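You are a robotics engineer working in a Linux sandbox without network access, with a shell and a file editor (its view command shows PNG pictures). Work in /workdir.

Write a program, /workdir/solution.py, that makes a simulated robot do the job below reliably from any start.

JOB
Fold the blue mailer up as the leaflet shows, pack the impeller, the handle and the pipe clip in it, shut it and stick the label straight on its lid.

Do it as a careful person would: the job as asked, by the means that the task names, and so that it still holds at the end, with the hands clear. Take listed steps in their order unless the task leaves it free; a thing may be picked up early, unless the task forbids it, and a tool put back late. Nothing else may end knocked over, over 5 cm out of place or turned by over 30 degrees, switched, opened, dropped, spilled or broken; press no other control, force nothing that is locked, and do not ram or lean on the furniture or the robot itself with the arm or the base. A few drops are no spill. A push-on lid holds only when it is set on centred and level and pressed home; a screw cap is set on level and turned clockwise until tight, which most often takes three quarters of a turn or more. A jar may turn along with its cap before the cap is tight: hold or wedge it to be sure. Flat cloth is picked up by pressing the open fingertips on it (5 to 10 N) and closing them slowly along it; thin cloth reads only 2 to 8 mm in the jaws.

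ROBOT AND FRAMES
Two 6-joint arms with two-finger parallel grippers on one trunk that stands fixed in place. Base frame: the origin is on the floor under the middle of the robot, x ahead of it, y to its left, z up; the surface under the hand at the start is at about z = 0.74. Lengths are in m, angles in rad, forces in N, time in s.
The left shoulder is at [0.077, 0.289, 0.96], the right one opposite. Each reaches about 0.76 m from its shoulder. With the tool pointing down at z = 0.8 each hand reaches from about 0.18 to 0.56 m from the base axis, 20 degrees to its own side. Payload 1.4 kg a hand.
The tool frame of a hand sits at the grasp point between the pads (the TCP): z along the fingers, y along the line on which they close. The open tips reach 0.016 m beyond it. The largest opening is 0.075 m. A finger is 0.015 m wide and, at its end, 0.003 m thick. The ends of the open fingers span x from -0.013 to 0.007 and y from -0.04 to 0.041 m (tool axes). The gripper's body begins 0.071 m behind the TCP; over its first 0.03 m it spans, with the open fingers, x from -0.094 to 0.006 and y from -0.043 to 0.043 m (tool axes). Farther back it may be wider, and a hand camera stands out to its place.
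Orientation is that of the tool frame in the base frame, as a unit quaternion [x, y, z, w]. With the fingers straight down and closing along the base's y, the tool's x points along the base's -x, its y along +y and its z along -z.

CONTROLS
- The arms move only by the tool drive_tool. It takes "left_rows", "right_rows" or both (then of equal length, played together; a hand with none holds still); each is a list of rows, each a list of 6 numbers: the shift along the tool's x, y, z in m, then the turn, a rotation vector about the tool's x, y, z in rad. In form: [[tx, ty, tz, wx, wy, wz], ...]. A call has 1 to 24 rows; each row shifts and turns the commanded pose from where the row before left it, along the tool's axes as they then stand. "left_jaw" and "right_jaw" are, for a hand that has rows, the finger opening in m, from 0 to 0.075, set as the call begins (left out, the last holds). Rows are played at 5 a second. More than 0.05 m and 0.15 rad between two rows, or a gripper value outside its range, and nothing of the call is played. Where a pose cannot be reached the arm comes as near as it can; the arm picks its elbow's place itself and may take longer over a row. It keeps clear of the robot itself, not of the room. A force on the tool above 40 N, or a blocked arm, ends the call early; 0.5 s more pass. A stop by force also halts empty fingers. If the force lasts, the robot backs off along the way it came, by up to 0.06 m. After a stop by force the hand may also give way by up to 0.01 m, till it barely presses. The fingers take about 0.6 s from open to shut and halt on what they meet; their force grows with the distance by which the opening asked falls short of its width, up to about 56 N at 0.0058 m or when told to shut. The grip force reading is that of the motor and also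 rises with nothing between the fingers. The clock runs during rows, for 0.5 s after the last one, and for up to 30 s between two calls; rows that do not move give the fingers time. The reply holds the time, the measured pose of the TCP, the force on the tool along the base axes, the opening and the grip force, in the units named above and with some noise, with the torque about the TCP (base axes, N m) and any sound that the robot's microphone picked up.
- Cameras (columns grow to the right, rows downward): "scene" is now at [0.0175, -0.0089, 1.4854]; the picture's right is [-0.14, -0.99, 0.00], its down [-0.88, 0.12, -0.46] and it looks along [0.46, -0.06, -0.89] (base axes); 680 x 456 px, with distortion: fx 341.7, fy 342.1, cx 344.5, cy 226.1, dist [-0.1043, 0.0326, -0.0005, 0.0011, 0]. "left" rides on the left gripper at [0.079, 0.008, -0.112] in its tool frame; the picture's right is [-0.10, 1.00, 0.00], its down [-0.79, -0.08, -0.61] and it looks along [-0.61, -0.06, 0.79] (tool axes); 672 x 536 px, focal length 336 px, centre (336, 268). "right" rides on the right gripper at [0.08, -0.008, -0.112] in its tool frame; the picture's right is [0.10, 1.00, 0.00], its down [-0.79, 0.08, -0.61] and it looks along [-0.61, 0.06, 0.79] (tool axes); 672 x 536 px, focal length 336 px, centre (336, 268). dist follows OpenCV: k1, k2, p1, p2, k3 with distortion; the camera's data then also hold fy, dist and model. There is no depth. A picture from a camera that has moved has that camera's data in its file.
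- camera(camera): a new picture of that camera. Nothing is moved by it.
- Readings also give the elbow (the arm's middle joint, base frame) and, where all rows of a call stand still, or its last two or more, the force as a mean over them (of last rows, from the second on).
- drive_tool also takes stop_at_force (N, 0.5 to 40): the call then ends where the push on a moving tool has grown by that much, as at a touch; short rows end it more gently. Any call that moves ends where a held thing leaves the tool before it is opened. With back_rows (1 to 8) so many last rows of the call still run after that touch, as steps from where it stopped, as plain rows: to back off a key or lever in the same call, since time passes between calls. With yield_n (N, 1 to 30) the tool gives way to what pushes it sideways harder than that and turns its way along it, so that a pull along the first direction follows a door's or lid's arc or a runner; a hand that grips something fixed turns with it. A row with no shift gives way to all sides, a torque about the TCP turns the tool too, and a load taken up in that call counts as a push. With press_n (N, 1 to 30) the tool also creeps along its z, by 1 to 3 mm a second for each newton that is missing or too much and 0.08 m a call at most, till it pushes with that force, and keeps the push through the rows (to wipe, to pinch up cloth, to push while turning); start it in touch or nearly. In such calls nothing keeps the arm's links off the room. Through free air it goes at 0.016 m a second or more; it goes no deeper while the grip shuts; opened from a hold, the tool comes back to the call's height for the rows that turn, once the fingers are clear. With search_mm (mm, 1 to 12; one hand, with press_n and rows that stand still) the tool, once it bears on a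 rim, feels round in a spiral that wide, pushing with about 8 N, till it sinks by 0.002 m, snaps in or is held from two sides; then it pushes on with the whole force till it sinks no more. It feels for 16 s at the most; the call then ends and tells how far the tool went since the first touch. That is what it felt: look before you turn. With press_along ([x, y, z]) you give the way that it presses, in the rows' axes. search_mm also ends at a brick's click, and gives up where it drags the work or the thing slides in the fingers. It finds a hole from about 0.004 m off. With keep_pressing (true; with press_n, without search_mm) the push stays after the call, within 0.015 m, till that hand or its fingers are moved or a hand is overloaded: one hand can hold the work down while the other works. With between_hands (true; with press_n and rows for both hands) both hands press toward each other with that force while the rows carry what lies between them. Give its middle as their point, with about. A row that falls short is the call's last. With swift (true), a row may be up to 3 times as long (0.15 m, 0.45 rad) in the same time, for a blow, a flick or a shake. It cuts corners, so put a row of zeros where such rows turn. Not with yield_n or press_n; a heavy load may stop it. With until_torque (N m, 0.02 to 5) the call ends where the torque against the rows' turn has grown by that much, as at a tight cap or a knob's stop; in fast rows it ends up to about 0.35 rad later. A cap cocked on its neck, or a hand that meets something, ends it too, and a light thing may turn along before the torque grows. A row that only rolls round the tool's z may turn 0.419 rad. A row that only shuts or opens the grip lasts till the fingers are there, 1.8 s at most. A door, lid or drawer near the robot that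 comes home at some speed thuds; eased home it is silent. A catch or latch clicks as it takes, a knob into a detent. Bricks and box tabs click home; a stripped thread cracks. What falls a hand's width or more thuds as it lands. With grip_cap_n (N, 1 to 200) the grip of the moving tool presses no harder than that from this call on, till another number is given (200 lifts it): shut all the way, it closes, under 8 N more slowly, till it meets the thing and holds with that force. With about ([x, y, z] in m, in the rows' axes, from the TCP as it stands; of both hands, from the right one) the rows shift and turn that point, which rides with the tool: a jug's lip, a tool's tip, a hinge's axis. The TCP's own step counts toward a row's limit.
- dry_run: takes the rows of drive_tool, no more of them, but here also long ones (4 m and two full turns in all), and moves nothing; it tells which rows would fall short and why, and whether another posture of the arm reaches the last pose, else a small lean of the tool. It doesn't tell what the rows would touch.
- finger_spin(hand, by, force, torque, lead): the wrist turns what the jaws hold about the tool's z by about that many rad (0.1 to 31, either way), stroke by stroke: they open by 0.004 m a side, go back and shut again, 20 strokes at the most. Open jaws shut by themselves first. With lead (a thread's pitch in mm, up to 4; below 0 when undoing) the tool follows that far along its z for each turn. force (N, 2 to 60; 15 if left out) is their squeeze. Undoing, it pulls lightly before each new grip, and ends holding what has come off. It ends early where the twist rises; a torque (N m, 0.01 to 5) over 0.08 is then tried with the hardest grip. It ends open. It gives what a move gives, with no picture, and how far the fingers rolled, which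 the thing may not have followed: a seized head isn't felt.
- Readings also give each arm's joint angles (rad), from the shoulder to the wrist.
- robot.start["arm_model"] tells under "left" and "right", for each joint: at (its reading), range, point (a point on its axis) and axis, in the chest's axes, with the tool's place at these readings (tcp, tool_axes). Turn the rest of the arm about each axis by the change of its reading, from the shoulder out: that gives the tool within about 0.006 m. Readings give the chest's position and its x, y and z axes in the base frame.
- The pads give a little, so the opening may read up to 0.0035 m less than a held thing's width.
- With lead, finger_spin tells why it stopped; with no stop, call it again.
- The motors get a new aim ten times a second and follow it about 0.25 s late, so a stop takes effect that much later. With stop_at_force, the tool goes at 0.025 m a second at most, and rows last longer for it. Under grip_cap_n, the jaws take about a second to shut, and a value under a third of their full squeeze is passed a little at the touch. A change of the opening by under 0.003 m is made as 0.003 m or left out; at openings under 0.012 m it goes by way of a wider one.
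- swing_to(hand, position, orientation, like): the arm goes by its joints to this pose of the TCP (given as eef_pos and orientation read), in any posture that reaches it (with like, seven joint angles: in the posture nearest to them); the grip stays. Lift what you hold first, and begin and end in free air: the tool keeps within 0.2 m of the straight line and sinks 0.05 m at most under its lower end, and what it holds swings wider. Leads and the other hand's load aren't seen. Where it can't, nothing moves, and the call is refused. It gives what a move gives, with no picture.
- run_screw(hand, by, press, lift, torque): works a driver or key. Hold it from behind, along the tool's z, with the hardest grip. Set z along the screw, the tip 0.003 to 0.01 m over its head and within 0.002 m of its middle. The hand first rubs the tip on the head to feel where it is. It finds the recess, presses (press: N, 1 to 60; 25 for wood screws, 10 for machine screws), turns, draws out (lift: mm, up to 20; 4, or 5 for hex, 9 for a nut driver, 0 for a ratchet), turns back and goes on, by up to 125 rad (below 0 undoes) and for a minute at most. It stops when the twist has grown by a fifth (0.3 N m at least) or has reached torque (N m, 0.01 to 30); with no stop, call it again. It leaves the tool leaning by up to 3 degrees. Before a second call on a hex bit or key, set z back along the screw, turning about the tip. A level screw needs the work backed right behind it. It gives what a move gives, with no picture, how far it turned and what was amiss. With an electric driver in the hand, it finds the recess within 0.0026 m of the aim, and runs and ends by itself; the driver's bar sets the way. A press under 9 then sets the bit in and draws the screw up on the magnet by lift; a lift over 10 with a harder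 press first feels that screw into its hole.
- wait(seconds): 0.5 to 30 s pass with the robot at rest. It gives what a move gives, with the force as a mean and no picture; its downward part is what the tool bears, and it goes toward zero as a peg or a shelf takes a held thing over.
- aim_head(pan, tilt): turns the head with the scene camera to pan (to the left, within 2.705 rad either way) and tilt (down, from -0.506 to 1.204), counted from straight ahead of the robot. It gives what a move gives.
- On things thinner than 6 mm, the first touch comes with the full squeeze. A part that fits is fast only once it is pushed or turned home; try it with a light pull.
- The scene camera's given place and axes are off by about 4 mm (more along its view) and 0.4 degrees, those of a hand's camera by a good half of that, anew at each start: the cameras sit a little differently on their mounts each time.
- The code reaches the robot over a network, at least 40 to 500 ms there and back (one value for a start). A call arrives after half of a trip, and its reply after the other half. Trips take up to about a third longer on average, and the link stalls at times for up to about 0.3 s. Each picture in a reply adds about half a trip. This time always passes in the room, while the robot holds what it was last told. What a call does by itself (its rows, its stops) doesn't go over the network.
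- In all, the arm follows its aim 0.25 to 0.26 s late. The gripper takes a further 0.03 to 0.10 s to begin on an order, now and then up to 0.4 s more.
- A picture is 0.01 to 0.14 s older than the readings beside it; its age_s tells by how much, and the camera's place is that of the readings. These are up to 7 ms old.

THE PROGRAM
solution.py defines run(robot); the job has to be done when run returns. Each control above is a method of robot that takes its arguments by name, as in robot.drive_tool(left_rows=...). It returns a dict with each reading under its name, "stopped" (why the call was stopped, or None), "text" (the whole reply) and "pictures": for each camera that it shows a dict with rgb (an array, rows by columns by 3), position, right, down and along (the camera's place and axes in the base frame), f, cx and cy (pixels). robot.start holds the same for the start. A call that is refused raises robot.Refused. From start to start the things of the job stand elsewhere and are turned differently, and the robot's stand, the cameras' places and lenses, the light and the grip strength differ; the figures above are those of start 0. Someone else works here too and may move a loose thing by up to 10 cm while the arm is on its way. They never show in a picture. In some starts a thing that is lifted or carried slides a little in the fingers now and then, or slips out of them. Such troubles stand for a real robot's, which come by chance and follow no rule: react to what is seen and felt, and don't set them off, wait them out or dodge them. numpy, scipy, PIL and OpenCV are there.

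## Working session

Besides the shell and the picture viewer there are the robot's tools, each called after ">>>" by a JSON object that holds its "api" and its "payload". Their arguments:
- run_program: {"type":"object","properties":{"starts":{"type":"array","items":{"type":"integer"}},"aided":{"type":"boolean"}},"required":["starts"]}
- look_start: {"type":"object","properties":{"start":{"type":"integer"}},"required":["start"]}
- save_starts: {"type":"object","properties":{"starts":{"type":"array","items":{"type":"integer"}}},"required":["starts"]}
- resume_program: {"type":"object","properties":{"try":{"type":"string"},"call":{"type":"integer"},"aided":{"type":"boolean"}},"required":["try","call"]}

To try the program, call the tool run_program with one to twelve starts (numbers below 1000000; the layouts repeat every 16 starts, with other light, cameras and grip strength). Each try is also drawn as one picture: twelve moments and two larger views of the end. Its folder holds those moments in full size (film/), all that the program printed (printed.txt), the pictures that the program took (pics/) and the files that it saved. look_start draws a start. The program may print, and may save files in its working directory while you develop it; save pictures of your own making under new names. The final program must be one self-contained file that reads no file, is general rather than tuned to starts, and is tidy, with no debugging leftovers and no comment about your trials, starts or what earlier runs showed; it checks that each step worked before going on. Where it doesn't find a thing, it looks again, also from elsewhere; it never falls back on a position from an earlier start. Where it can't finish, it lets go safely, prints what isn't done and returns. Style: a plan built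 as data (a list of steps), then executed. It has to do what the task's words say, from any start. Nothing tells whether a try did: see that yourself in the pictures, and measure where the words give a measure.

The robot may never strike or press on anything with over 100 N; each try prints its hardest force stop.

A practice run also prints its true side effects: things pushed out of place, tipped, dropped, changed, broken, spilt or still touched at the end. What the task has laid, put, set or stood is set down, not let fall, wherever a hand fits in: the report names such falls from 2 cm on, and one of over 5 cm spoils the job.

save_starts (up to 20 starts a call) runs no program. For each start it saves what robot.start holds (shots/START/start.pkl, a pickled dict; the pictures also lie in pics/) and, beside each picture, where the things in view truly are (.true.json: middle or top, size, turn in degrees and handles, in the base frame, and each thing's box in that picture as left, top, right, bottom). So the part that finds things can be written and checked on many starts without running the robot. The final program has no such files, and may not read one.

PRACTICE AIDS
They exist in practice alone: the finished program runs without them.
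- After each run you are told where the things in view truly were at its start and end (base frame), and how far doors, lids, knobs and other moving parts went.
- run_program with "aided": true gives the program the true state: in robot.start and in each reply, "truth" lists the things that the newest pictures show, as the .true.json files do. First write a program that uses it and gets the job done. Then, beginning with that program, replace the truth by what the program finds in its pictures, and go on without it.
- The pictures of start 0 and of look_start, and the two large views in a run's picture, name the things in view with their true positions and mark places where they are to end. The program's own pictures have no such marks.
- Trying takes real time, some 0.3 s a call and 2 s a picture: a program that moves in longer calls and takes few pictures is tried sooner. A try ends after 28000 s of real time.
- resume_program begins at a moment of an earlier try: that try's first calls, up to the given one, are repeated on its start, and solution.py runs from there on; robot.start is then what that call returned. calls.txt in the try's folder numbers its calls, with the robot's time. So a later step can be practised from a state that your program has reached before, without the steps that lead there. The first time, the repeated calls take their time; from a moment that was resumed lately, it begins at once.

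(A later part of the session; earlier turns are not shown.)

```bash
sed -n 1231,1800p /workdir/solution.py
```

```text
        axes = aim(self.hand, *self.attitude(degrees)) if callable(self.attitude) else self.attitude
        return pose(point + self.bias, self.rig.mailer.frame[:3, :3] @ axes)

    def push(self, degrees, inward=0):
        axes = self.rig.mailer.posed(self.name, degrees)[:3, :3]
        torque = YIELD.get(self.name, 0.045) * np.clip(degrees / ELASTIC, 0, 1)
        return axes @ (UP * torque / self.radius - self.out * inward)

    def polar(self):
        """How far the fingertip is beyond its place (mm), and the crease's angle that it stands for."""
        tip = carry(inverse(self.rig.mailer.posed(self.name, 0)), self.rig.arms[self.hand].tip[:3, 3] - self.bias)
        tip -= PANELS[self.name].point
        angle = (np.arctan2(tip[2], tip @ self.out) - np.arctan2(self.local[2], self.radius)) / DEG
        return (np.hypot(tip[2], tip @ self.out) - np.hypot(self.local[2], self.radius)) / MM, (angle + 90) % 360 - 90

    def follow(self, start, top, inward=0, stride=22):
        """Push the panel round to top degrees, making up for the arm's give on the way."""
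        shift, aimed, now = np.zeros(3), start, start
        for _ in range(int((top - start) / stride) + 7):
            angles = np.linspace(aimed, min(top, now + np.clip(0.6 * (top - now), 5, stride)), 5)[1:]
            aimed = angles[-1]
            self.rig.move(self.hand, [pose(shift) @ self.place(a) for a in angles], step=6,
                          force=[self.push(a, inward) for a in angles])
            miss = (self.place(aimed) - self.rig.arms[self.hand].tip)[:3, 3]
            if inward:
                radial = self.rig.mailer.posed(self.name, aimed)[:3, :3] @ self.out
                miss -= radial * (miss @ radial)
            shift = np.clip(shift + 0.7 * miss, -0.025, 0.025)
            beyond, now = self.polar()
            self.rig.mailer.expect(self.name, now, 8)
            if now > top - 1.5 or beyond < -12:
                break
        return now

    def back_to(self, start, end):
        angles = np.linspace(start, end, 2 + int(abs(start - end) / 8))[1:]
        self.rig.mailer.expect(self.name, max(end, settles(start)), 8)
        self.rig.move(self.hand, [self.place(a) for a in angles], step=10)


def prise_wing(rig, hand, press=7):
    """Lift a lid wing by pressing on its edge, so that it stays a little off the table."""
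    wing = hand + " wing"
    if rig.mailer.angle("back") > 12:
        return
    hold(rig, OTHER[hand], 140, 10, (60, 30, 0))
    arc = Arc(rig, hand, wing, 192, SIGN[hand] * 135.7, 0, aim(hand, 0, 18))
    for top in (21, 25, 30, 35):
        rig.move(hand, [raised(arc.place(0, 10), 70), raised(arc.place(0, 10), 20)], jaw=0, settle=1)
        rig.look(hand)
        rig.move(hand, raised(arc.place(0, 7), 5), settle=2)
        rig.move(hand, raised(arc.place(0, 7), -1), step=2, force=-2 * UP)
        ramp = np.linspace(0.15, 1, 7)
        rig.move(hand, [raised(arc.place(0, 7 - 9 * k), -1) for k in ramp],
                 force=[arc.push(0, press * k) - 2 * UP for k in ramp])
        arc.bias = (rig.arms[hand].tip - arc.place(0))[:3, 3] + UP * 1.5 * MM
        reached = arc.follow(0, top, press, 12)
        arc.bias = np.zeros(3)
        rig.wait(2)
        rig.move(hand, [arc.place(reached - 3, 16), scoop(rig, hand, 186, 152, 28, 66)], step=7, jaw=0)
        rig.mailer.shaken(2, 1)
        kept = rig.measure(wing, 8, -2, 30, hand, "scene")
        if kept is not None and kept > 4.8:
            return let_go(rig, OTHER[hand], 40)
    raise Trouble("the lid's wing doesn't come off the table")


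def scoop(rig, hand, x, y, z, side):
    """The pose that has the tip of the open hand's lower pad at this place."""
    return rig.spot(hand, x, y, z, 0, 18, side) @ pose((0, -SIGN[hand] * 37.5 * MM, 0))


def lift_back(rig, hand):
    """Slide the lower finger under the wing and the lid, and lift them till the back wall keeps an angle."""
    s = SIGN[hand]
    if rig.mailer.angle("back") > 12:
        return
    hold(rig, OTHER[hand], 22, 22, (90, 12, -34), over=20)
    rig.move(hand, scoop(rig, hand, 186, 152, 22, 66), jaw=75, settle=1)
    rig.look(hand)
    rig.move(hand, scoop(rig, hand, 186, 146, 7, 66), settle=2)
    rig.move(hand, [scoop(rig, hand, 186, y, z, 66) for y, z in ((144, 2), (120, 2))], step=4, force=-1.5 * UP)
    rig.move(hand, [scoop(rig, hand, 186, y, z, 67) for y, z in ((105, 6), (85, 8), (64, 9))], step=5,
             force=[rig.along(0, -s * f, 0.5) for f in (0.5, 1, 1.5)])
    angles = np.array([10, 20, 32, 44, 54])
    arc = [scoop(rig, hand, 56.5 + 130 * cos(a), 64, 130 * sin(a), min(84, 67 + a)) for a in angles]
    rig.move(hand, arc, step=6, force=[rig.along(-sin(a), -s * 0.5, cos(a)) * min(1.3, a / 12) for a in angles])
    rig.wait(3)
    rig.move(hand, [arc[2], scoop(rig, hand, 182, 70, 28, 76), scoop(rig, hand, 182, 165, 28, 72)], step=10)
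    rig.mailer.shaken(3, 1.5)
    rig.mailer.expect("lid", 2, 3)
    rig.mailer.expect(hand + " wing", 8, 4)
    kept = rig.measure("back", 21, 0, 45, "scene", hand)
    if kept is None or kept < 12:
        raise Trouble("the back wall doesn't come off the table")


def lean_of_lid(rig):
    """The angle at which the tuck flap stands from the back crease."""
    return rig.mailer.angle("back") + rig.mailer.angle("lid") * 2 / 3


def behind_lid(rig, hand, lean):
    """Put the fingertips behind the tuck flap, from the side. Returns their way round the back crease."""
    def attitude(a):
        return np.interp(a, [90, 140], [0, 12]), np.interp(a, [90, 140], [lean, 8]), np.interp(a, [90, 140], [72, 52])

    arc = Arc(rig, hand, "back", 258, SIGN[hand] * 58, 15, attitude)
    start = lean_of_lid(rig) - 2
    rig.move(hand, [beside(rig, hand, arc.place(start), -20, 110, 30), beside(rig, hand, arc.place(start), 0, 36, 16)],
             jaw=0, settle=1)
    rig.look(hand)
    start = min(start, lean_of_lid(rig) - 2)
    rig.move(hand, arc.place(start), step=10, settle=1)
    return arc, start


def leave_lid(rig, hand, arc, reached):
    """Let the back wall spring back, and see where it stays."""
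    arc.back_to(reached, 72)
    rig.move(hand, [beside(rig, hand, arc.place(72), 0, 75, 30), rig.spot(hand, 30, 230, 190, 0, 10, 40)])
    rig.mailer.expect("lid", 1, 3)
    kept = rig.measure("back", 86, 60, 102, "scene", hand)
    rig.back_keeps = max(rig.back_keeps, kept or 0)
    return kept


def press_back(rig, hand, arc, start, top):
    """Lay the back wall over the base and press near its crease. Returns the angle that it keeps."""
    arc.follow(start, 142, stride=25)
    way = [Arc(rig, hand, "back", x, SIGN[hand] * y, off, aim(hand, *posture)) for x, y, off, posture in
           ((225, 52, 10, (25, 8, 40)), (185, 46, 6, (45, 10, 25)), (150, 42, 4, (65, 12, 10)), (112, 40, 3, (75, 12, 0)))]
    root = way[-1]
    rig.move(hand, [part.place(a) for part, a in zip(way, (139, 134, 129, 123))], step=10,
             force=[part.push(135, 0.5) for part in way])
    for angle in (113, 106, 100):
        if root.polar()[0] > 16:
            rig.move(hand, [root.place(angle, 15), root.place(angle)], step=10)
    rig.move(hand, [root.place(a) for a in (127, 137)], step=5, force=root.push(135))
    press = 3
    for _ in range(7):
        rig.move(hand, root.place(top), step=3, force=press * root.push(top) * root.radius / YIELD["back"], rest=8)
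        short = top - root.polar()[1]
        press = np.clip(press + (0.3 * (short + 1) if short > 1 else -1.2), 0, 13)
    rig.move(hand, [part.place(125) for part in (*way[::-1], arc)], step=12)
    for side in HANDS:
        rig.mailer.expect(side + " back ear", -10, 9)
    return leave_lid(rig, hand, arc, 125)


def raise_back(rig, hand):
    """Push the back wall up by the tuck flap, and press its crease till it stays upright."""
    other, top = OTHER[hand], 145.5
    if is_down(rig, other):
        arc, start = behind_lid(rig, hand, 15)
        arc.back_to(arc.follow(start, 92, stride=25), 40)
        let_go(rig, other, 50)
        hold(rig, other, 20, 148, (0, 4, 25), force=18)
        start = 40
    else:
        hold(rig, other, 20, 148, (0, 4, 25), force=18)
        arc, start = behind_lid(rig, hand, 15)
    kept = press_back(rig, hand, arc, start, top)
    for least in (84.5, 84, 82):
        if kept is not None and kept < least:
            top = min(164, top + 87.5 - kept)
            kept = press_back(rig, hand, *behind_lid(rig, hand, 15), top)
    let_go(rig, other, 110)
    if kept is None or kept < 78:
        raise Trouble("the back wall doesn't stay upright")


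def flatten_wing(rig, hand):
    """Pinch the wing and the lid together, so that the wing clears the side wall later on."""
    def place(out):
        grip = pose(np.array([190, SIGN[hand] * (68 + out), out / 12]) * MM, about("y", 90) @ aim(hand, 90, 55))
        return rig.mailer.poses["lid"] @ grip

    rig.move(hand, [raised(place(110), 30), place(85)], jaw=50, settle=1)
    rig.look(hand)
    rig.move(hand, place(0), step=12, settle=1)
    rig.move(hand, place(0), jaw=0, rest=8)
    rig.move(hand, place(0), jaw=40, rest=3)
    rig.move(hand, [place(85), raised(place(120), 30)], step=15)
    rig.mailer.shaken(2, 1)
    rig.mailer.expect("back", rig.mailer.angle("back"), 4)
    rig.measure(hand + " wing", 4, -8, 20, hand, "scene")


def right_back(rig, hand):
    """Undo the lean that the back wall has taken, but no more, or the lid's wing is in the side wall's way."""
    for least, top in ((84, 92), (84, 97), (78, 103)):
        if lean_of_lid(rig) >= least:
            return
        arc, start = behind_lid(rig, hand, np.interp(lean_of_lid(rig), [25, 60], [45, 25]))
        leave_lid(rig, hand, arc, arc.follow(start, top - 4 * (rig.back_keeps > 88.5)))


def grip_place(hand, y, radius, lean):
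    """The fingertips' pose on the flat front wall, for a grip from its free edge."""
    return pose(np.array([-56.5 - radius, SIGN[hand] * y, 0]) * MM, about("y", -90) @ aim(hand, 90, lean))


def swing_front(rig, hand, grip, start, end, press=3):
    """Turn the gripped front wall about its crease, the table bearing the base."""
    angles = np.linspace(start, end, 2 + int(abs(end - start) / 8))[1:]
    rig.move(hand, [rig.mailer.posed("front", a) @ grip for a in angles], force=-press * UP, step=10)
    rig.mailer.expect("front", end, 3)


def raise_front(rig, hand):
    """Rock the blank back by its lid, take the front wall out of the air and fold it on the table."""
    other, back = OTHER[hand], rig.mailer.angle("back")
    if rig.mailer.angle("front") > 40:
        return
    lid = Arc(rig, other, "back", 222, SIGN[other] * 10, -5, lambda a: (35, 45, -20))
    grip = grip_place(hand, 45, 36, 32)
    fork = beside(rig, hand, rig.mailer.posed("front", 58) @ grip, -12, 0, 15)
    rig.move(other, [raised(lid.place(back + 24), 10), lid.place(back + 7)], settle=1)
    rig.move(hand, [beside(rig, hand, fork, -32, out, up) for out, up in ((20, 50), (0, 12))], jaw=56, settle=1)
    rig.look(hand)
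    rig.move(other, [lid.place(back - a, -a / 4) for a in (0, 10, 20, 30, 40)], step=7)
    rig.move(hand, fork, step=8, settle=1)
    rig.move(hand, fork, jaw=18)
    rig.move(other, [lid.place(back - a) for a in (30, 15, 0, -12)], step=12)
    rig.move(hand, fork, jaw=0, rest=4)
    rig.move(other, rig.spot(other, 40, 210, 200, 0, 10, 30))
    rig.move(hand, rig.mailer.posed("front", 58) @ grip, force=-3 * UP, step=5)
    swing_front(rig, hand, grip, 58, 102)
    rig.wait(5)
    swing_front(rig, hand, grip, 102, 60, 1)
    rig.move(hand, rig.arms[hand].goal, jaw=30, rest=3)
    rig.mailer.shaken(10, 4)
    rig.mailer.expect("back", back - 16, 6)
    kept = rig.measure("front", 55, -5, 80, "scene", hand)
    if kept is None or kept < 40:
        raise Trouble("the front wall doesn't stay up")


def hold_front(rig, hand, y=25, lean=35):
    """Take the front wall by its faces and hold it upright on the table."""
    grip, start = grip_place(hand, y, 38, lean), max(58, rig.mailer.angle("front"))

    def place(back):
        return rig.mailer.posed("front", start) @ grip @ pose((0, 0, -back * MM))

    rig.move(hand, place(55), jaw=40, settle=1)
    rig.look(hand)
    rig.move(hand, place(0), step=10, settle=1)
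    rig.move(hand, place(0), jaw=0, rest=4)
    if rig.arms[hand].jaw < MM:
        raise Trouble("the fingers have missed the front wall")
    swing_front(rig, hand, grip, start, max(85, start), 4)
    bear_down(rig, hand, 10)
    rig.mailer.shaken(4, 2)
    for camera in (hand, "scene"):
        rig.look(camera)
        if rig.mailer.doubt("front") > 3.5:
            rig.mailer.expect("front", max(85, start), 3)
    rig.mailer.ride(hand)


def right_front(rig, hand):
    """Bring the held front wall quite upright, so that its ear lies low."""
    now = rig.mailer.angle("front")
    upright = np.clip(now + 4, 80, max(now, 89)) if rig.mailer.doubt("front") < 1 else now + 4
    change = rig.mailer.posed("front", upright) @ inverse(rig.mailer.poses["front"])
    rig.mailer.ride(None)
    rig.move(hand, change @ rig.arms[hand].goal, force=-8 * UP)
    rig.mailer.ride(hand)
    rig.mailer.expect("front", 88, 2)
    rig.mailer.shaken(2, 1)


def survey(rig, hand):
    """Take the hand's camera over its side of the box."""
    rig.move(hand, [rig.spot(hand, x, y, 135, 90, 12, -10) for x, y in ((-35, 165), (-8, 100))])


def fold_ear(rig, hand, wall):
    """Swing an ear into the box and on, until it rests along the side."""
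    def attitude(b):
        if wall == "front":
            return np.interp(b, [0, 30], [75, 90]), 50, np.interp(b, [0, 30, 125, 150], [-12, 0, 0, 8])
        return np.interp(b, [30, 100], [0, -25]), np.interp(b, [30, 100], [7, 0]), np.interp(b, [30, 100], [54, 62])

    def drift(b):
        return np.interp(b, [-15, 45, 95, 150], [-8, 8, 12, 2]) if wall == "back" else 0

    arc = Arc(rig, hand, f"{hand} {wall} ear", -92 if wall == "front" else 76, SIGN[hand] * 122, 6, attitude, drift)
    wall_gives = wall == "back" and wall not in rig.mailer.settled
    top, least = (152, 82) if wall_gives else (148, 80)
    kept = rig.mailer.angle(arc.name)
    if arc.name in rig.mailer.settled:
        return
    rig.mailer.expect(arc.name, kept, 7 if wall == "back" else 4)
    for attempt in range(4):
        if attempt and wall == "back":
            right_back(rig, hand)
        start = min(40, kept - 24)
        rig.move(hand, [beside(rig, hand, arc.place(start), 0, 48, up) for up in (80, 15)], jaw=0, settle=1)
        rig.look(hand)
        start = min(start, rig.mailer.angle(arc.name) - 22)
        rig.move(hand, arc.place(start), step=10, settle=1)
        reached = arc.follow(start, top)
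        rig.wait(6)
        arc.back_to(reached, 60)
        rig.move(hand, [raised(arc.place(55, 30), 10), raised(arc.place(55, 55), 60)])
        survey(rig, hand)
        rig.mailer.shaken(2, 1)
        if wall_gives:
            rig.mailer.expect(arc.name, 70, 30)
            rig.measure("back", 72, 15, 100, hand, "scene")
        kept = rig.measure(arc.name, settles(reached), -42, 110, hand, "scene")
        if kept is None:
            kept = settles(reached) if rig.mailer.angle("back") > 62 else 50
        if kept > least - attempt:
            return rig.mailer.settle(arc.name, kept, 3)
        top = np.clip(reached + 8, top, 160)
    raise Trouble(f"the {arc.name} springs back to {kept:.0f} degrees")


def bear_down(rig, hand, force):
    rig.move(hand, rig.arms[hand].goal, force=-force * UP)


def astride(rig, hand, y, z, jaw, side):
    """The pose that has the outer of the two fingertips at y, z beside the box."""
    place = rig.spot(hand, np.interp(z, [20, 55], [23, -4]), y, z, 0, np.interp(z, [20, 55], [46, 36]), side)
    return place @ pose((0, -SIGN[hand] * jaw / 2 * MM, 0))


WIPE = ((57, 48, 26, 4), (56, 38, 14, 4), (50, 34, 2, 4), (40, 32, 0, 3.5), (28, 30, 0, 3), (20, 30, 0, 2.5), (19, 30, 0, 2))


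def wipe_wall(rig, hand):
    """With the outer finger backing the outer wall, wipe the inner wall down and against it."""
    shift, arm = np.zeros(3), rig.arms[hand]
    for name, degrees, within in (("outer", 50, 6), ("top", 45, 15), ("inner", 35, 25)):
        rig.mailer.expect(f"{hand} {name}", degrees, within)
    for z, jaw, side, inward in WIPE:
        target = astride(rig, hand, 91, z, jaw, side)
        for again in (True, z > 45, False):
            rig.move(hand, pose(shift) @ target, step=4, swing=4, force=rig.along(0, -SIGN[hand] * inward, -inward), jaw=jaw)
            miss = (target - arm.tip)[:3, 3]
            shift = np.clip(shift + 0.6 * (miss - rig.along(0, 1, 0) * (miss @ rig.along(0, 1, 0))), -0.02, 0.02)
            if z == WIPE[0][0] or miss[2] > -6.5 * MM:
                break
            if not again:
                leave_wall(rig, hand)
                raise Trouble(f"the {hand} inner wall doesn't go down")


def leave_wall(rig, hand):
    rig.move(hand, astride(rig, hand, 104, 36, 50, 5), jaw=50, step=6)
    rig.move(hand, [astride(rig, hand, y, z, 75, side) for y, z, side in ((115, 56, 25), (145, 56, 50), (185, 90, 55))],
             jaw=75, step=12)


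def on_wall(rig, hand, total, lean, side, jaw=0):
    """The pose that has the inner finger on the inner wall, at total degrees from flat."""
    s, curl = SIGN[hand], max(0, total - 90) / 2
    point = carry(rig.mailer.posed(hand + " inner", curl, curl, min(90, total)), np.array([-4, s * 203, -3]) * MM)
    axes = rig.mailer.frame[:3, :3] @ aim(hand, 0, lean, side)
    return pose(point + axes[:, 1] * s * (jaw / 2 + 2) * MM, axes)


def lift_wall(rig, hand, edge, roll):
    """Roll the held box about a line, edge mm to the holder's side, reach under its flat side wall and bend that up."""
    s, other, outer = SIGN[hand], OTHER[hand], hand + " outer"

    def rolled(degrees):
        return frame @ pivot(np.array([0, -s * edge * MM, 0]), (s * degrees * DEG, 0, 0)) @ inverse(frame) @ held

    for attempt in range(4):
        if rig.mailer.angle(outer) > 17:
            return
        if attempt == 3:
            raise Trouble(f"the {outer} wall doesn't come off the table")
        rig.move(hand, rig.spot(hand, -32, 250, 25, 0, 15, 54), jaw=0, settle=1)
        rig.look(hand)
        bear_down(rig, other, 3)
        held, frame, grip = rig.arms[other].goal, rig.mailer.frame, rig.arms[other].q
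        rig.mailer.ride(None)
        rig.move(other, [raised(rolled(roll * k / 3), 3 * k * attempt) for k in (1, 2, 3)], force=-UP, swing=3)
        rig.move(hand, [rig.spot(hand, -32, 208, 25, 0, 15, 54), rig.spot(hand, -8, 185, 45, 0, 15, 64)], step=12)
        rig.move(other, [rolled(roll * k / 3) for k in (2, 1, 0)], force=-4 * UP, swing=3)
        rig.mailer.holder, rig.mailer.held_at = other, grip
        for force in (15, 8):
            bear_down(rig, other, force)
        rig.mailer.shaken(3, 1)
        way = [on_wall(rig, hand, total, lean, side) for total, lean, side in ((35, 15, 64), (50, 20, 64), (68, 30, 60))]
        rig.move(hand, way, step=9, force=rig.along(0, -s * 0.7, 0.5), rest=10)
        rig.move(hand, [way[1], way[0], rig.spot(hand, -8, 250, 55, 0, 15, 64), rig.spot(hand, 0, 245, 160, 0, 10, 40)])
        if "back" not in rig.mailer.settled:
            rig.mailer.expect("back", rig.mailer.angle("back") - 3, 4)
        rig.measure(outer, 30, -5, 60, hand, "scene")
        rig.look("scene")


def curl_wall(rig, hand):
    """Raise a side's outer wall and roll its inner wall over the ears."""
    s = SIGN[hand]
    if rig.mailer.angle(hand + " top") + rig.mailer.angle(hand + " inner") > 45:
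        rig.move(hand, [astride(rig, hand, 185, z, 60, 52) for z in (110, 50)], jaw=60, settle=1)
        rig.look(hand)
        return rig.move(hand, [astride(rig, hand, y, z, 60, side) for y, z, side in ((140, 46, 48), (115, 54, 42), (92, 57, 36))],
                        step=6, force=rig.along(0, -s * 1.5, -0.5))
    rig.move(hand, rig.spot(hand, -8, 245, 34, 0, 15, 58), jaw=0, settle=1)
    rig.look(hand)
    rig.move(hand, [rig.spot(hand, -8, 205, 34, 0, 15, 58), rig.spot(hand, -4, 185, 45, 0, 15, 64)], step=12)
    rig.move(hand, [on_wall(rig, hand, *stage) for stage in ((35, 15, 64), (50, 20, 64), (70, 30, 60), (88, 36, 55))],
             step=9, force=rig.along(0, -s * 0.7, 0.5))
    rig.move(hand, on_wall(rig, hand, 92, 36, 52, 60), step=10)
    rig.move(hand, on_wall(rig, hand, 100, 36, 52, 60), jaw=60, step=4, rest=3)
    rig.move(hand, [on_wall(rig, hand, total, 36, side, 60) for total, side in ((130, 45), (158, 36))],
             step=6, force=rig.along(0, -s * 1.5, -1))


def seat_wall(rig, hand, down, clicks):
    """Pinch the inner wall to the outer one, and ease the pinch while the palm presses the ridge, up to so many clicks."""
    arm = rig.arms[hand]
    for up in (3, 4, 4):
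        rig.move(hand, raised(arm.tip, up), jaw=0, grip_cap_n=32, force=rig.along(0, -SIGN[hand], 1), rest=9)
        if arm.jaw < 12 * MM:
            break
    if arm.jaw < 4.5 * MM:
        leave_wall(rig, hand)
        for name in ("top", "inner"):
            rig.mailer.expect(f"{hand} {name}", 3, 10)
        rig.measure(hand + " outer", 3, -5, 95, hand, "scene")
        raise Trouble(f"the {hand} wall isn't between the fingers")
    seat = raised(arm.tip, -6)
    with suppress(Trouble):
        rig.move(hand, [seat] * 3, force=[-down * k * UP for k in (0.3, 0.7, 1)], contact=PALM, rest=4)
        for jaw in (13, 0, 13, 0, 13):
            rig.move(hand, seat, force=-down * UP, contact=PALM, jaw=jaw, grip_cap_n=200 if jaw else 32, rest=6)
            if jaw and rig.clicks >= clicks:
                break
    with suppress(Trouble):
        rig.move(hand, raised(seat, 6), jaw=20, grip_cap_n=200)


def lock_wall(rig, hand):
    """Seat a side wall till both of its tabs click. One that clicks late still sits high, and is seated once more."""
    clicks = rig.clicks + 2
    for attempt, down in enumerate((20, 22, 23, 24)):
        seat_wall(rig, hand, down, clicks)
        if rig.clicks >= clicks:
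            if attempt:
                seat_wall(rig, hand, down, clicks)
            for name in ("front", "back", *(f"{hand} {name}" for name in ("outer", "top", "inner", "front ear", "back ear"))):
                rig.mailer.settle(name, 89.5, 1)
            return
    leave_wall(rig, hand)
    rig.mailer.expect(f"{hand} inner", 65, 10)
    raise Trouble(f"the tabs of the {hand} wall didn't click")


def hold_wall(rig, hand):
    """Hold the box by a locked side wall, which the fingers may be astride already, and tip it onto its floor."""
    if rig.mailer.holder == hand:
        return
    if not is_down(rig, hand):
        return grip_wall(rig, hand)
    rig.mailer.ride(None)
    rig.move(hand, pose(raised(rig.arms[hand].tip, 5)[:3, 3], astride(rig, hand, 85, 20, 0, -2)[:3, :3]), jaw=7, rest=5)
    bear_down(rig, hand, 6)
    rig.mailer.ride(hand)


def let_wall_go(rig, hand):
    if not is_down(rig, hand):
        return
    if rig.mailer.holder == hand:
        rig.mailer.ride(None)
    here = rig.arms[hand].tip
    rig.move(hand, here, jaw=32, rest=3)
    rig.move(hand, raised(here, 22), step=6)
    rig.move(hand, [beside(rig, hand, here, -25, 0, 66), beside(rig, hand, here, -50, 110, 120)], step=15)
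    rig.mailer.shaken(4, 2)


def let_front_go(rig, hand):
    here = rig.arms[hand].goal
    if not is_down(rig, hand):
        return
    if rig.mailer.holder == hand:
        rig.mailer.ride(None)
    rig.move(hand, here, jaw=30, rest=3)
    rig.move(hand, [here @ pose((0, 0, -0.06)), rig.spot(hand, -20, 170, 150, 80, 15, -10)])
    rig.mailer.shaken(4, 2)
    rig.mailer.expect("front", *((87, 3) if "front" in rig.mailer.settled else (55, 6)))
    rig.look(hand)
    rig.look("scene")


def carry_box(rig, hand, x, y, yaw=0):
    """Slide the held box to a place on the table."""
    rig.home, goal = (x, y, yaw), pose((x, y, TABLE), about("z", yaw))
    for _ in range(2):
        change = goal @ inverse(rig.mailer.frame)
        rig.move(hand, raised(change @ rig.arms[hand].goal, 2), step=10, swing=4, loaded=True)
        rig.move(hand, raised(rig.arms[hand].goal, -2), force=-8 * UP, loaded=True)
        rig.mailer.shaken(3, 1.5)
        rig.look("scene")
        if rig.is_home(12, 4):
            return
    if not rig.is_home(25, 8):
        raise Trouble("the box doesn't go along with the hand")


# ---------------------------------------------------------------- the parts

class Handling:
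    """How the left hand takes a part (mm, degrees, in the part's frame), and where it goes in the mailer."""

    def __init__(self, at, heading, width, lean, home, tilt, turns):
        self.width, self.lean, self.turns, self.jaw = width, lean, turns, min(75, width + 29)
        self.grips = [pose((0, at * MM, 0), about("z", heading + flip)) for flip in (0, 180)]
        self.round = len(turns) > 3
        self.home = pose(np.multiply(home[:3], MM), about("z", home[3]) @ about("x", tilt)) @ inverse(self.grips[0])


HANDLING = {
    "impeller": Handling(0, 0, 53, 24, (-14, -30, 8, 0), -12, range(0, 360, 30)),
    "handle": Handling(9.5, 0, 11, 20, (41, 0, 13, -90), 27, (0, 25, -25)),
    "pipe clip": Handling(2.5, -90, 41, 24, (-13, 36, 7, 0), 10, (0, 18, -18)),
}
CLEAR_OF_FOLDING = 0.345
SHELF = [(x, y) for y in (0.41, 0.51) for x in (0.44, 0.34, 0.54)]


def on_table(part):
    return pose((*part.pose[:2, 3], TABLE), part.pose[:3, :3])


def outline_of(part, place):
    return carry(place, np.vstack([outline for outline, _ in part.shapes]))


def to_other_parts(rig, part, points):
    others = np.vstack([outline_of(other, on_table(other)) for other in rig.parts.values() if other is not part])
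    return cdist(points[:, :2], others[:, :2]).min()


def is_packed(rig, part):
    return np.all(np.abs(carry(inverse(rig.mailer.frame), part.pose[:3, 3])[:2]) < (0.05, 0.075))


def seen_inside(rig, part):
    """Look down into the open box for a part."""
    for x, y in ((-18, 10), (-10, -25), (-18, 45)):
        detour = 150 * (rig.where("left")[1] > 150)
        rig.move("left", [rig.spot("left", x, y + out, 150, 90, 10, 0) for out in (detour, 0)], jaw=75)
        if part.search(rig.picture("left"), rig.mailer.x[:2], 0.07, 0.45) and is_packed(rig, part):
            return True
    return False


def find_part(rig, part):
    """Look for a part with the head's camera, then with the left hand's from several places."""
    if part.search(rig.picture("scene"), (0.42, 0.15), (0.27, 0.42)):
        return
    if rig.mailer.angle("left outer") > 80 and seen_inside(rig, part):
        return
    for least, x, y in product((part.sure, part.sure - 0.15), (0.26, 0.41), (0.43, 0.18)):
        place = pose((x, y, 0.94), aim("left", 0, 0))
        if rig.room("left", [place], 75, lambda points, k: rig.mailer.distance(points) - 0.02)[-1] > 0:
            rig.travel("left", place, jaw=75)
```

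```bash
sed -n 1801,2300p /workdir/solution.py
```

```text
            if part.search(rig.picture("left"), (x + 0.08, y), 0.15, least):
                return
    raise Trouble(f"the {part.name} is nowhere to be seen")


def carried(start, end, rise):
    """The way of the fingertips with a part between two places. The hand turns by the front."""
    first, last = (np.arctan2(-m[1, 0], -m[0, 0]) for m in (start, end))
    middle = pose((start + end)[:3, 3] / 2, turn(UP * (last - first) / 2) @ start[:3, :3])
    return [raised(place, rise) for place in (start, middle, end)]


def plan_carry(rig, part, places, leans):
    """The grip on a part, and one of the places for it, that leave the arm most room; or None."""
    how, options = HANDLING[part.name], []

    def room(place, jaw):
        return rig.room("left", [raised(place, 100), place], jaw,
                        lambda points, k: rig.mailer.distance(points) + 0.012 + (k == 0))[-1]

    for grip, lean in product(how.grips, leans):
        grip = grip @ pose(axes=aim("left", 0, lean))
        fingers = np.outer((1, -1), (0, how.jaw / 2 + 3, 0)) * MM
        for yaw in how.turns:
            start = on_table(part) @ pivot(grip[:3, 3], UP * yaw * DEG) @ grip
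            tips = carry(start, fingers)
            spare = min(0.015, room(start, how.jaw), to_other_parts(rig, part, tips) - 0.003,
                        rig.mailer.distance(tips).min() + 0.003)
            cost = 2e-4 * abs(lean - leans[0]) + 0.002 * start[0, 0] + (0 if how.round else 6e-4 * abs(yaw))
            if spare > 0:
                options.append((spare - cost, len(options), start, grip))
    for *_, start, grip in sorted(options, reverse=True):
        for place in places:
            if room(place @ grip, how.width + 9) > 0:
                return start, place @ grip
    return None


def pick_up(rig, part, plan):
    """Grip the part where it lies now. Returns the fingertips' pose at its new place, or None if it can't go there."""
    how, arm = HANDLING[part.name], rig.arms["left"]

    def has_stayed(before):
        return np.all(np.less(off_by(part.pose, before), (20, 15)))

    for _ in range(4):
        chosen, before = plan(), part.pose
        if chosen is None:
            return None
        grip, end = inverse(on_table(part)) @ chosen[0], chosen[1]
        rig.travel("left", raised(chosen[0], 100), jaw=how.jaw, settle=1)
        view = rig.picture("left")
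        if not (part.search(view, before[:2, 3], 0.03, 0.65) or part.search(view, before[:2, 3], 0.14)):
            part.pose = None
            raise Trouble(f"the {part.name} isn't where it was")
        if has_stayed(before):
            before = part.pose
            rig.move("left", raised(on_table(part) @ grip, 34), step=15, settle=1)
            found = part.search(rig.picture("left"), before[:2, 3], 0.005, 0.55)
            if found and has_stayed(before):
                break
            part.pose = before
    start, part.pose = on_table(part) @ grip, None
    rig.move("left", raised(start, 24), step=10, settle=1)
    rig.move("left", [raised(start, 5), start], step=5, force=[(0, 0, 0), -UP], settle=1)
    rig.move("left", start, jaw=0, grip_cap_n=22, force=-UP, rest=9)
    if not -6 < arm.jaw / MM - how.width < 15:
        raise Trouble(f"the fingers have missed the {part.name}")
    rig.taken_from = start
    return end


def set_down(rig, end):
    arm = rig.arms["left"]
    rig.move("left", raised(end, 12), step=10, settle=2, loaded=True)
    rig.move("left", [raised(end, 3), raised(end, -1)], step=3, force=[(0, 0, 0), -3 * UP], loaded=True)
    rig.taken_from = None
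    rig.move("left", end, jaw=min(75, arm.jaw / MM + 9), grip_cap_n=200, rest=4)


def put_back(rig):
    """Take the part in the left hand back to where it lay: up, sideways clear of the mailer, and on by the joints."""
    arm, there = rig.arms["left"], rig.taken_from
    if arm.jaw > 5 * MM:
        over = raised(arm.tip, max(0, 90 - rig.where("left")[2]))
        with suppress(Trouble):
            rig.move("left", [over, beside(rig, "left", over, 0, max(0, 200 - rig.where("left")[1]), 0)])
        rig.travel("left", raised(there, 100))
        set_down(rig, there)
    rig.taken_from = None


def shelve(rig, name):
    """Set a part down aside, turned the way that suits packing."""
    part, how = rig.parts[name], HANDLING[name]
    places = []
    for (x, y), facing in product(SHELF, (30, 100)):
        grip = pose((x, y, TABLE), about("z", facing))
        place = grip @ inverse(how.grips[0])
        if to_other_parts(rig, part, outline_of(part, place)) > 0.03:
            if rig.room("left", [raised(grip @ pose(axes=aim("left", 0, how.lean)), up) for up in (100, 0)], how.jaw)[-1] > 0.008:
                places.append(place)
    end = pick_up(rig, part, lambda: plan_carry(rig, part, places, (15, 0, 30, -15)))
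    if end is None:
        raise Trouble(f"the left hand can't reach the {name}")
    way = carried(rig.arms["left"].goal, end, 32)
    rig.move("left", way[0], step=8, loaded=True)
    rig.move("left", way[1:], step=22, swing=7, loaded=True)
    set_down(rig, end)
    rig.move("left", raised(end, 100), step=15)
    if not part.search(rig.picture("left"), end[:2, 3], 0.05, 0.6):
        raise Trouble(f"the {name} isn't where it was set down")


def clear_away(rig, name):
    part = rig.parts[name]
    if part.pose is None:
        find_part(rig, part)
    if outline_of(part, on_table(part))[:, 1].min() < CLEAR_OF_FOLDING:
        shelve(rig, name)


def pack(rig, name):
    """Set a part down on the mailer's floor."""
    part, how = rig.parts[name], HANDLING[name]

    def plan():
        return plan_carry(rig, part, [rig.mailer.frame @ how.home], [how.lean])

    if part.pose is None:
        find_part(rig, part)
    if is_packed(rig, part):
        return
    end = pick_up(rig, part, plan)
    if end is None:
        shelve(rig, name)
        end = pick_up(rig, part, plan)
    if end is None:
        raise Trouble(f"the left hand can't take the {name} into the mailer")
    local = inverse(rig.mailer.frame) @ end

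    def place(up):
        inward = (local[:3, 3] - (-0.035, 0, 0)) * (1, 1, 0) * np.interp(up, [12, 80], [0, 0.5])
        return raised(rig.mailer.frame @ pose(-inward) @ local, up)

    def gate(out):
        return beside(rig, "left", place(80), -15, out - local[1, 3] / MM, 0)

    way = carried(rig.arms["left"].goal, raised(gate(200), -80), 32)
    rig.move("left", way[0], step=10, loaded=True)
    rig.move("left", [*way[1:], gate(150), place(80)], step=22, swing=7, settle=1, loaded=True)
    rig.look("left")
    rig.move("left", [place(76), place(38)], step=10, settle=1, loaded=True)
    rig.mailer.laden.add("base")
    set_down(rig, place(0))
    rig.move("left", [place(38), place(90)], step=12)
    rig.mailer.shaken(4, 2)
    view = rig.picture("left")
    rig.mailer.update(view)
    found = part.search(view, place(0)[:2, 3], 0.04, 0.45) or seen_inside(rig, part)
    rig.move("left", raised(gate(240), 20))
    if not (found and is_packed(rig, part)):
        raise Trouble(f"the {name} doesn't show in the box")


# ---------------------------------------------------------------- sliding the mailer

NEAREST, FARTHEST, LEFTMOST, ON_TABLE = 0.11, 0.63, 0.37, 0.27
SPOTS = [(0, 0, LID_TOP), (30, 0, 3), (180, 0, 3), (0, 122, 3), (0, -122, 3), (-20, 0, 3), (-90, 0, 3)]
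EDGES = [((x, s * y, z), (nx, s * ny, 0)) for s in (1, -1) for x, y, z, nx, ny in (
    (52, 205, 0, 1, 0), (-52, 205, 0, -1, 0), (256, 72.6, 0, 0, 1), (190, 135.7, 0, 0, 1), (-83, 137, 0, 0, 1),
    (58, 72, 50, 1, 0), (-58, 72, 50, -1, 0), (42, 90, 50, 0, 1), (-42, 90, 50, 0, 1))]


def to_feeder(rig, points, k=0):
    local = carry(inverse(rig.label.pose), points) - ((OVERHANG + 60) * MM, 0, -0.05)
    return np.linalg.norm(np.maximum(np.abs(local) - (0.06, 0.06, 0.05), 0), axis=1)


def wide_of_robot(points, k):
    """The distance from the robot's plinth, less what the arm gives when it presses."""
    return np.linalg.norm(np.maximum(points[:, ::2] - PLINTH - (0, 0.02), 0), axis=1) - 0.015


def on_card(rig, point):
    return rig.mailer.distance(carry(rig.mailer.frame, np.multiply([point], MM)))[0] < 0.005


def footing(rig):
    """In the mailer's frame: its rim, the middle of its weight, and the radius at which it rubs on the table."""
    poses = panel_poses(np.eye(4), rig.mailer.creases)
    corners = [carry(poses[name], panel.corners) for name, panel in PANELS.items()]
    areas = [cv2.contourArea(panel.corners[:, :2].astype(np.float32)) for panel in PANELS.values()]
    middle = np.average([points.mean(0) for points in corners], 0, areas) * (1, 1, 0)
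    low = np.array([point for point in np.vstack(corners) if point[2] < 0.008])
    rim = np.vstack([carry(poses[name], panel.rim[::4, :3]) for name, panel in PANELS.items()])
    return rim, middle, np.linalg.norm(low - middle, axis=1).mean()


def trespass(rig, rim):
    """By how much the card is too near the robot, the leaflet, the parts or the feeder."""
    return max(0, NEAREST - rim[:, 0].min(), rim[:, 0].max() - FARTHEST, rim[:, 1].max() - LEFTMOST,
               0.015 - to_feeder(rig, rim).min())


def room_along(rig, hand, path, frames, press):
    """The arm's least room up to each pose of a path that it follows while the mailer goes through the frames."""
    return rig.room(hand, [raised(path[0], 90), *path], 0, partial(to_feeder, rig), wide_of_robot,
                    lambda balls, k: rig.mailer.distance(balls, frames[max(0, k - 1)]) + 0.004 * (press < 5))[1:]


def digs(arm, place, onward):
    """Whether fingertips that rub on the table would wedge themselves on the way from one pose to the next."""
    q, way = arm.posture(place), (onward - place)[:3, 3]
    push = None if q is None else arm.spring(q, way)
    return q is None or -push[2] > 0.8 * push @ way / np.linalg.norm(way)


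def follow(rig, frames, points, press):
    """The hand, and its poses, that keep up longest with points (mm) of the mailer as it goes through the frames."""
    best = (0, 0, None, [])
    for lean, heading, hand in product((15, 0, 30, -12), (0, 30, -30, 60, 90, -60), rig.free_hands):
        path = [pose(carry(frame, np.multiply(point, MM)), aim(hand, heading, lean)) for frame, point in zip(frames, points)]
        room = room_along(rig, hand, path, frames, press)
        n = int((room > 0.002).sum())
        if 0 < press < 5:
            n = next((k for k in range(1, n - 1, 2) if digs(rig.arms[hand], path[k], path[k + 1])), n)
        if n and (n, room[n - 1]) > best[:2]:
            best = (n, room[n - 1], hand, path[:n])
            if n == len(frames) and room[-1] > 0.008:
                break
    return best[2:]


def way_to(rig, goal):
    """The mailer's frames from where it lies to the goal, passing left of the feeder."""
    start, rim = rig.mailer.frame, footing(rig)[0]
    frames, gap = [start, *between(start, goal, 0.025, 0.1)], min(0.015, to_feeder(rig, carry(start, rim)).min() - MM)
    for frame in frames:
        while to_feeder(rig, carry(frame, rim)).min() < gap:
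            frame[1, 3] += 0.005
    return frames


def plan_haul(rig, goal):
    """A drag to the goal with each hand on an inner wall: each hand's path, the press, the mailer's frames. Or None."""
    frames, paths = way_to(rig, goal), {}
    for hand, lean, heading in product(HANDS, (5, 15, -5), (0, -30, 30)):
        spot = (30, SIGN[hand] * 200, 3)
        path = [pose(carry(frame, np.multiply(spot, MM)), aim(hand, heading, lean, 8)) for frame in frames]
        can_press = hand not in paths and on_card(rig, spot) and path[0][0, 3] > ON_TABLE
        if can_press and room_along(rig, hand, path, frames, 8)[-1] > 0.004:
            paths[hand] = path
    return (paths, 8, frames) if len(paths) == 2 and off_by(frames[0], goal)[1] < 35 else None


def plan_push(rig, goal):
    """A push at an edge that turns the mailer toward the goal's heading. As plan_haul."""
    frame, (rim, middle, radius) = rig.mailer.frame, footing(rig)
    wanted = turn_of(goal @ inverse(frame))[2]
    angles = np.linspace(0, wanted, 2 + int(abs(wanted) / 0.1))[:11]
    options, best = [], (0, None)

    def cost(place, angle):
        return abs(wanted - angle) / DEG + 40 * np.linalg.norm(carry(place, middle) - carry(goal, middle))

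    for point, out in EDGES:
        lever = np.cross(out, np.multiply(point, MM) - middle)[2]
        if lever * wanted > 0 and on_card(rig, point):
            hub = middle + np.cross(out, UP) * radius ** 2 / lever
            frames = [frame @ pivot(hub, UP * angle) for angle in angles]
            faults = [trespass(rig, carry(place, rim)) + max(0, ON_TABLE - carry(place, np.multiply(point, MM))[0]) * 9
                      for place in frames]
            gains = [cost(frame, 0) - cost(*pair) for pair in zip(frames, angles)] - 1000 * np.maximum.accumulate(faults)
            options.append((gains.max(), point, out, frames[:gains.argmax() + 1], gains))
    for most, point, out, frames, gains in sorted(options, key=lambda option: -option[0]):
        if most > best[0]:
            press, gaps = (0, (26, 8)) if point[2] else (3, (17, 5))
            frames = [frame, *frames]
            hand, path = follow(rig, frames, [point + np.multiply(out, gaps[k > 0]) for k in range(len(frames))], press)
            if len(path) > 2 and gains[len(path) - 2] > best[0]:
                best = gains[len(path) - 2], ({hand: path}, press, frames[:len(path)])
    return best[1]


def plan_drag(rig, goal):
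    """A drag with one hand pressed on the card that takes its middle to the goal's. As plan_haul."""
    start, middle = rig.mailer.frame, footing(rig)[1]
    frames, best = way_to(rig, pose(carry(goal, middle) - carry(start, middle)) @ start), (1, None)
    for spot in SPOTS:
        if on_card(rig, spot) and carry(start, np.multiply(spot, MM))[0] > ON_TABLE and best[0] < len(frames):
            hand, path = follow(rig, frames, [spot] * len(frames), 9)
            if len(path) > best[0]:
                best = len(path), ({hand: path}, 9, frames[:len(path)])
    return best[1]


def slide(rig, paths, press):
    """Take the pressing fingertips along their paths together, pushing as hard as their lag asks for."""
    arms, last = {hand: rig.arms[hand] for hand in paths}, min(map(len, paths.values())) - 1
    ways = {hand: (path[1] - path[0])[:3, 3] for hand, path in paths.items()}
    pushes = {hand: press * (0.4 * way / np.linalg.norm(way) - UP) for hand, way in ways.items()}
    for k in np.minimum(range(1, last + 5), last):
        commands = {}
        for hand, arm in arms.items():
            target = paths[hand][k].copy()
            target[2, 3] = min(arm.tip[2, 3], target[2, 3] + 8 * MM) if press else arm.goal[2, 3]
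            way = between(arm.goal, target, 0.008, 0.1)
            commands[hand] = arm.commands(way, [pushes[hand]] * len(way))
        rig.play(commands, 2, {})
        for hand, arm in arms.items():
            pushes[hand][:2] = np.clip(pushes[hand] + 0.6 * arm.shortfall(), -9, 9)[:2]
        if k == last and all(np.linalg.norm((arm.tip - arm.goal)[:2, 3]) < 4 * MM for arm in arms.values()):
            break


def stroke(rig, paths, press, frames):
    """Come down where the paths begin and follow them, pressing down; then see where the mailer has got to."""
    for hand, path in paths.items():
        rig.travel(hand, raised(path[0], 90), jaw=0)
        rig.look(hand)
        paths[hand] = path = [rig.mailer.frame @ inverse(frames[0]) @ place for place in path]
        rig.move(hand, raised(path[0], 9), step=15, settle=1)
        rig.move(hand, [path[0]] * 2, step=3, force=np.outer((min(press, 4), press), -UP))
    slide(rig, paths, press)
    rig.mailer.x[PLACE] = *frames[-1][:2, 3], turn_of(frames[-1])[2]
    for hand, path in paths.items():
        here, way = pose(rig.arms[hand].tip[:3, 3], path[-1][:3, :3]), (path[-1] - path[-2])[:3, 3]
        rig.move(hand, [here, pose(0.012 * UP - 0.008 * way / np.linalg.norm(way) * (press < 5)) @ here], step=4,
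                 force=[-press / 4 * UP, (0, 0, 0)])
    for hand in paths:
        park(rig, hand)
    rig.find_again(0.03, 12)


def shove(rig, x, y, yaw, within=(12, 3)):
    """Slide the mailer to a place on the table, to within so many mm and degrees."""
    rig.home, goal = (x, y, yaw), pose((x, y, TABLE), about("z", yaw))
    for _ in range(14):
        middle = pose(footing(rig)[1])
        away, turned = np.greater(off_by(rig.mailer.frame @ middle, goal @ middle), within)
        planners = ((away or turned, plan_haul), (turned, plan_push), (away, plan_drag))
        chosen = next(filter(None, (planner(rig, goal) for needed, planner in planners if needed)), None)
        if not chosen:
            break
        stroke(rig, *chosen)
    if not rig.is_home(*np.multiply(within, 2)):
        raise Trouble("the mailer doesn't slide to its place")


# ---------------------------------------------------------------- shutting

def grip_wall(rig, hand):
    """Hold the box by the front end of a side wall."""
    def place(up):
        return rig.spot(hand, -25 - up / 4, 85, 49 + up, 0, 42, -1)

    arm = rig.arms[hand]
    rig.move(hand, [beside(rig, hand, place(90), 0, 40, 0), place(50)], jaw=36, settle=1)
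    rig.look(hand)
    rig.move(hand, [place(30), place(0)], step=10, settle=2)
    rig.move(hand, place(0), jaw=7, rest=5)
    if arm.jaw < 8 * MM or arm.squeeze < 10:
        raise Trouble(f"the {hand} hand has missed the side wall")
    bear_down(rig, hand, 6)
    rig.mailer.shaken(2, 1)
    rig.look(hand)
    rig.mailer.ride(hand)


def fold_tuck(rig, hand):
    """Swing the tuck flap level in a pinch."""
    s = SIGN[hand]
    grip = pose(np.array([270, s * 48, 0]) * MM, about("y", 90) @ aim(hand, 90, 55))

    def place(tuck, lid, back=0):
        return rig.mailer.posed("tuck", tuck, lid) @ grip @ pose((0, 0, -back * MM))

    def now(back):
        return place(rig.mailer.angle("tuck"), rig.mailer.angle("lid"), back)

    if rig.mailer.angle("tuck") > 35:
        return
    rig.move(hand, [now(110), now(55)], jaw=40, settle=1)
    rig.look(hand)
    rig.move(hand, now(0), step=10, settle=1)
    rig.move(hand, now(0), jaw=0, rest=5)
    rig.move(hand, [place(a, -a / 20) for a in range(10, 101, 9)], force=-UP, swing=5)
    rig.wait(5)
    rig.move(hand, [place(a, -2) for a in (85, 70, 55)], swing=5)
    rig.move(hand, place(55, -2), jaw=30, rest=3)
    rig.move(hand, place(55, -2, 70), step=12)
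    rig.move(hand, rig.spot(hand, 0, 170, 200, 45, 20, 20))
    rig.mailer.expect("lid", 0, 6)
    kept = rig.measure("tuck", settles(96), -5, 115, hand, "scene")
    if kept is not None and kept < 35:
        raise Trouble("the tuck flap hasn't taken its fold")


def fold_wing(rig, hand):
    """Swing a lid wing under the tuck flap, until it rests square to the lid. A wing that is nearly there only needs a nudge."""
    def attitude(b):
        return np.interp(b, [30, 110], [0, -25]), np.interp(b, [30, 110], [14, 0]), 66

    arc = Arc(rig, hand, hand + " wing", 171, SIGN[hand] * 125, 6, attitude)
    top, nudge, kept = 156, False, rig.mailer.angle(arc.name)
    if kept > 88.5:
        return
    for _ in range(5):
        start, nudge = min(60, kept - 18), 66 < kept < 84 and not nudge
        rig.move(hand, [beside(rig, hand, arc.place(start), 0, out, up) for out, up in ((70, 40), (48, 12))], jaw=0, settle=1)
        rig.look(hand)
        rig.move(hand, arc.place(start), step=10, settle=1)
        reached = arc.follow(start, 97 if nudge else top)
        rig.wait(1 if nudge else 6)
        arc.back_to(reached, 65)
        rig.move(hand, [arc.place(50, 30), rig.spot(hand, -10, 125, 215, 90, 5, -15)])
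        rig.mailer.shaken(2, 1)
        rig.mailer.expect("lid", rig.mailer.angle("lid"), 5)
        likely = 92 if nudge else settles(reached)
        kept = rig.measure(arc.name, likely, -12, 110, hand, "scene") or likely
        if kept > 88.5:
            return
        if nudge or kept >= 84:
            top = min(168, top + 7)
    raise Trouble(f"the {arc.name} springs back to {kept:.0f} degrees")


def on_ridge(rig, hand, out, up):
    """The pose that has one fingertip on a side wall's ridge and the other against the wall."""
    return rig.spot(hand, -out / 3, 89 + out, 63 + up, 0, 28, np.interp(out, (32, 75), (70, 50)))


def pin_box(rig, hand):
    """Hold the box down by the outer edge of a side wall, where the fingers are clear of the lid's wing."""
    rig.travel(hand, on_ridge(rig, hand, 75, 70), jaw=18)
    rig.move(hand, on_ridge(rig, hand, 32, 12), settle=1)
    rig.look(hand)
    rig.move(hand, on_ridge(rig, hand, 8, 7), step=8, settle=2)
    rig.move(hand, on_ridge(rig, hand, -4, 7), step=3, settle=1)
    rig.move(hand, [on_ridge(rig, hand, -5, 0)] * 3, step=3, force=np.outer((3, 7, 11), -UP), rest=4)
    rig.mailer.shaken(3, 1.5)
    rig.look(hand)
    if rig.where(hand)[2] < 52:
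        raise Trouble("the fingers have slipped off the side wall")


def unpin_box(rig, hand):
    rig.move(hand, [rig.arms[hand].goal, on_ridge(rig, hand, 3, 12)], step=4, force=[-3 * UP, (0, 0, 0)])
    rig.move(hand, on_ridge(rig, hand, 75, 70), step=15)
    rig.mailer.shaken(3, 1.5)
    park(rig, hand)


def roof(rig, lid, tuck):
    """The fingertips' places on the tuck flap and on the lid, with these two creases at these angles."""
    return (carry(rig.mailer.posed("tuck", tuck, lid), np.array([278, 0, -1.5]) * MM),
            carry(rig.mailer.posed("lid", lid), np.array([186, 0, -1.5]) * MM))


def is_shut(rig):
    return rig.mailer.angle("lid") > 85


def shut_lid(rig, hand):
    """With a finger on the lid and one on the tuck flap, fold the flap under and lead it in behind the front wall."""
    arm, shift = rig.arms[hand], np.zeros(3)

    def place(tip, pitch, beside):
        return pose(tip + rig.along(cos(pitch), 0, sin(pitch)) * beside * MM,
                    rig.mailer.frame[:3, :3] @ aim(hand, 90, 25, -pitch))

    def astride_roof(lid, tuck, jaw=None):
        near, far = roof(rig, lid, tuck)
        span = np.linalg.norm(far - near)
        jaw = jaw or span / MM
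        return place(near, max(-24, np.arcsin((far - near)[2] / span) / DEG), jaw / 2), jaw

    def lead(target, jaw, force):
        rig.move(hand, pose(shift) @ target, step=5, swing=4, jaw=jaw, force=-force * UP)
        shift[:] = np.clip(shift + 0.5 * (target - arm.tip)[:3, 3], -0.012, 0.012)

    def see(lid, tuck):
        rig.mailer.shaken(1.5, 0.7)
        rig.mailer.expect("lid", lid, 5)
        rig.mailer.expect("tuck", tuck, 7)
        rig.mailer.update(rig.picture(OTHER[hand]))
        return rig.mailer.angle("tuck")

    def start():
        return astride_roof(rig.mailer.angle("lid"), rig.mailer.angle("tuck"), 72)[0]

    if is_shut(rig):
        return
    rig.move(hand, [beside(rig, hand, start(), 0, 60, 50), raised(start(), 35)], jaw=72, settle=1)
    rig.look(hand)
    rig.move(hand, raised(start(), 8), settle=2)
    low = np.clip(rig.mailer.angle("lid"), 18, 40)
    for lid, tuck in np.linspace((rig.mailer.angle("lid"), rig.mailer.angle("tuck")), (low, 100), 5)[1:]:
        lead(*astride_roof(lid, tuck, 72), tuck / 40)
```

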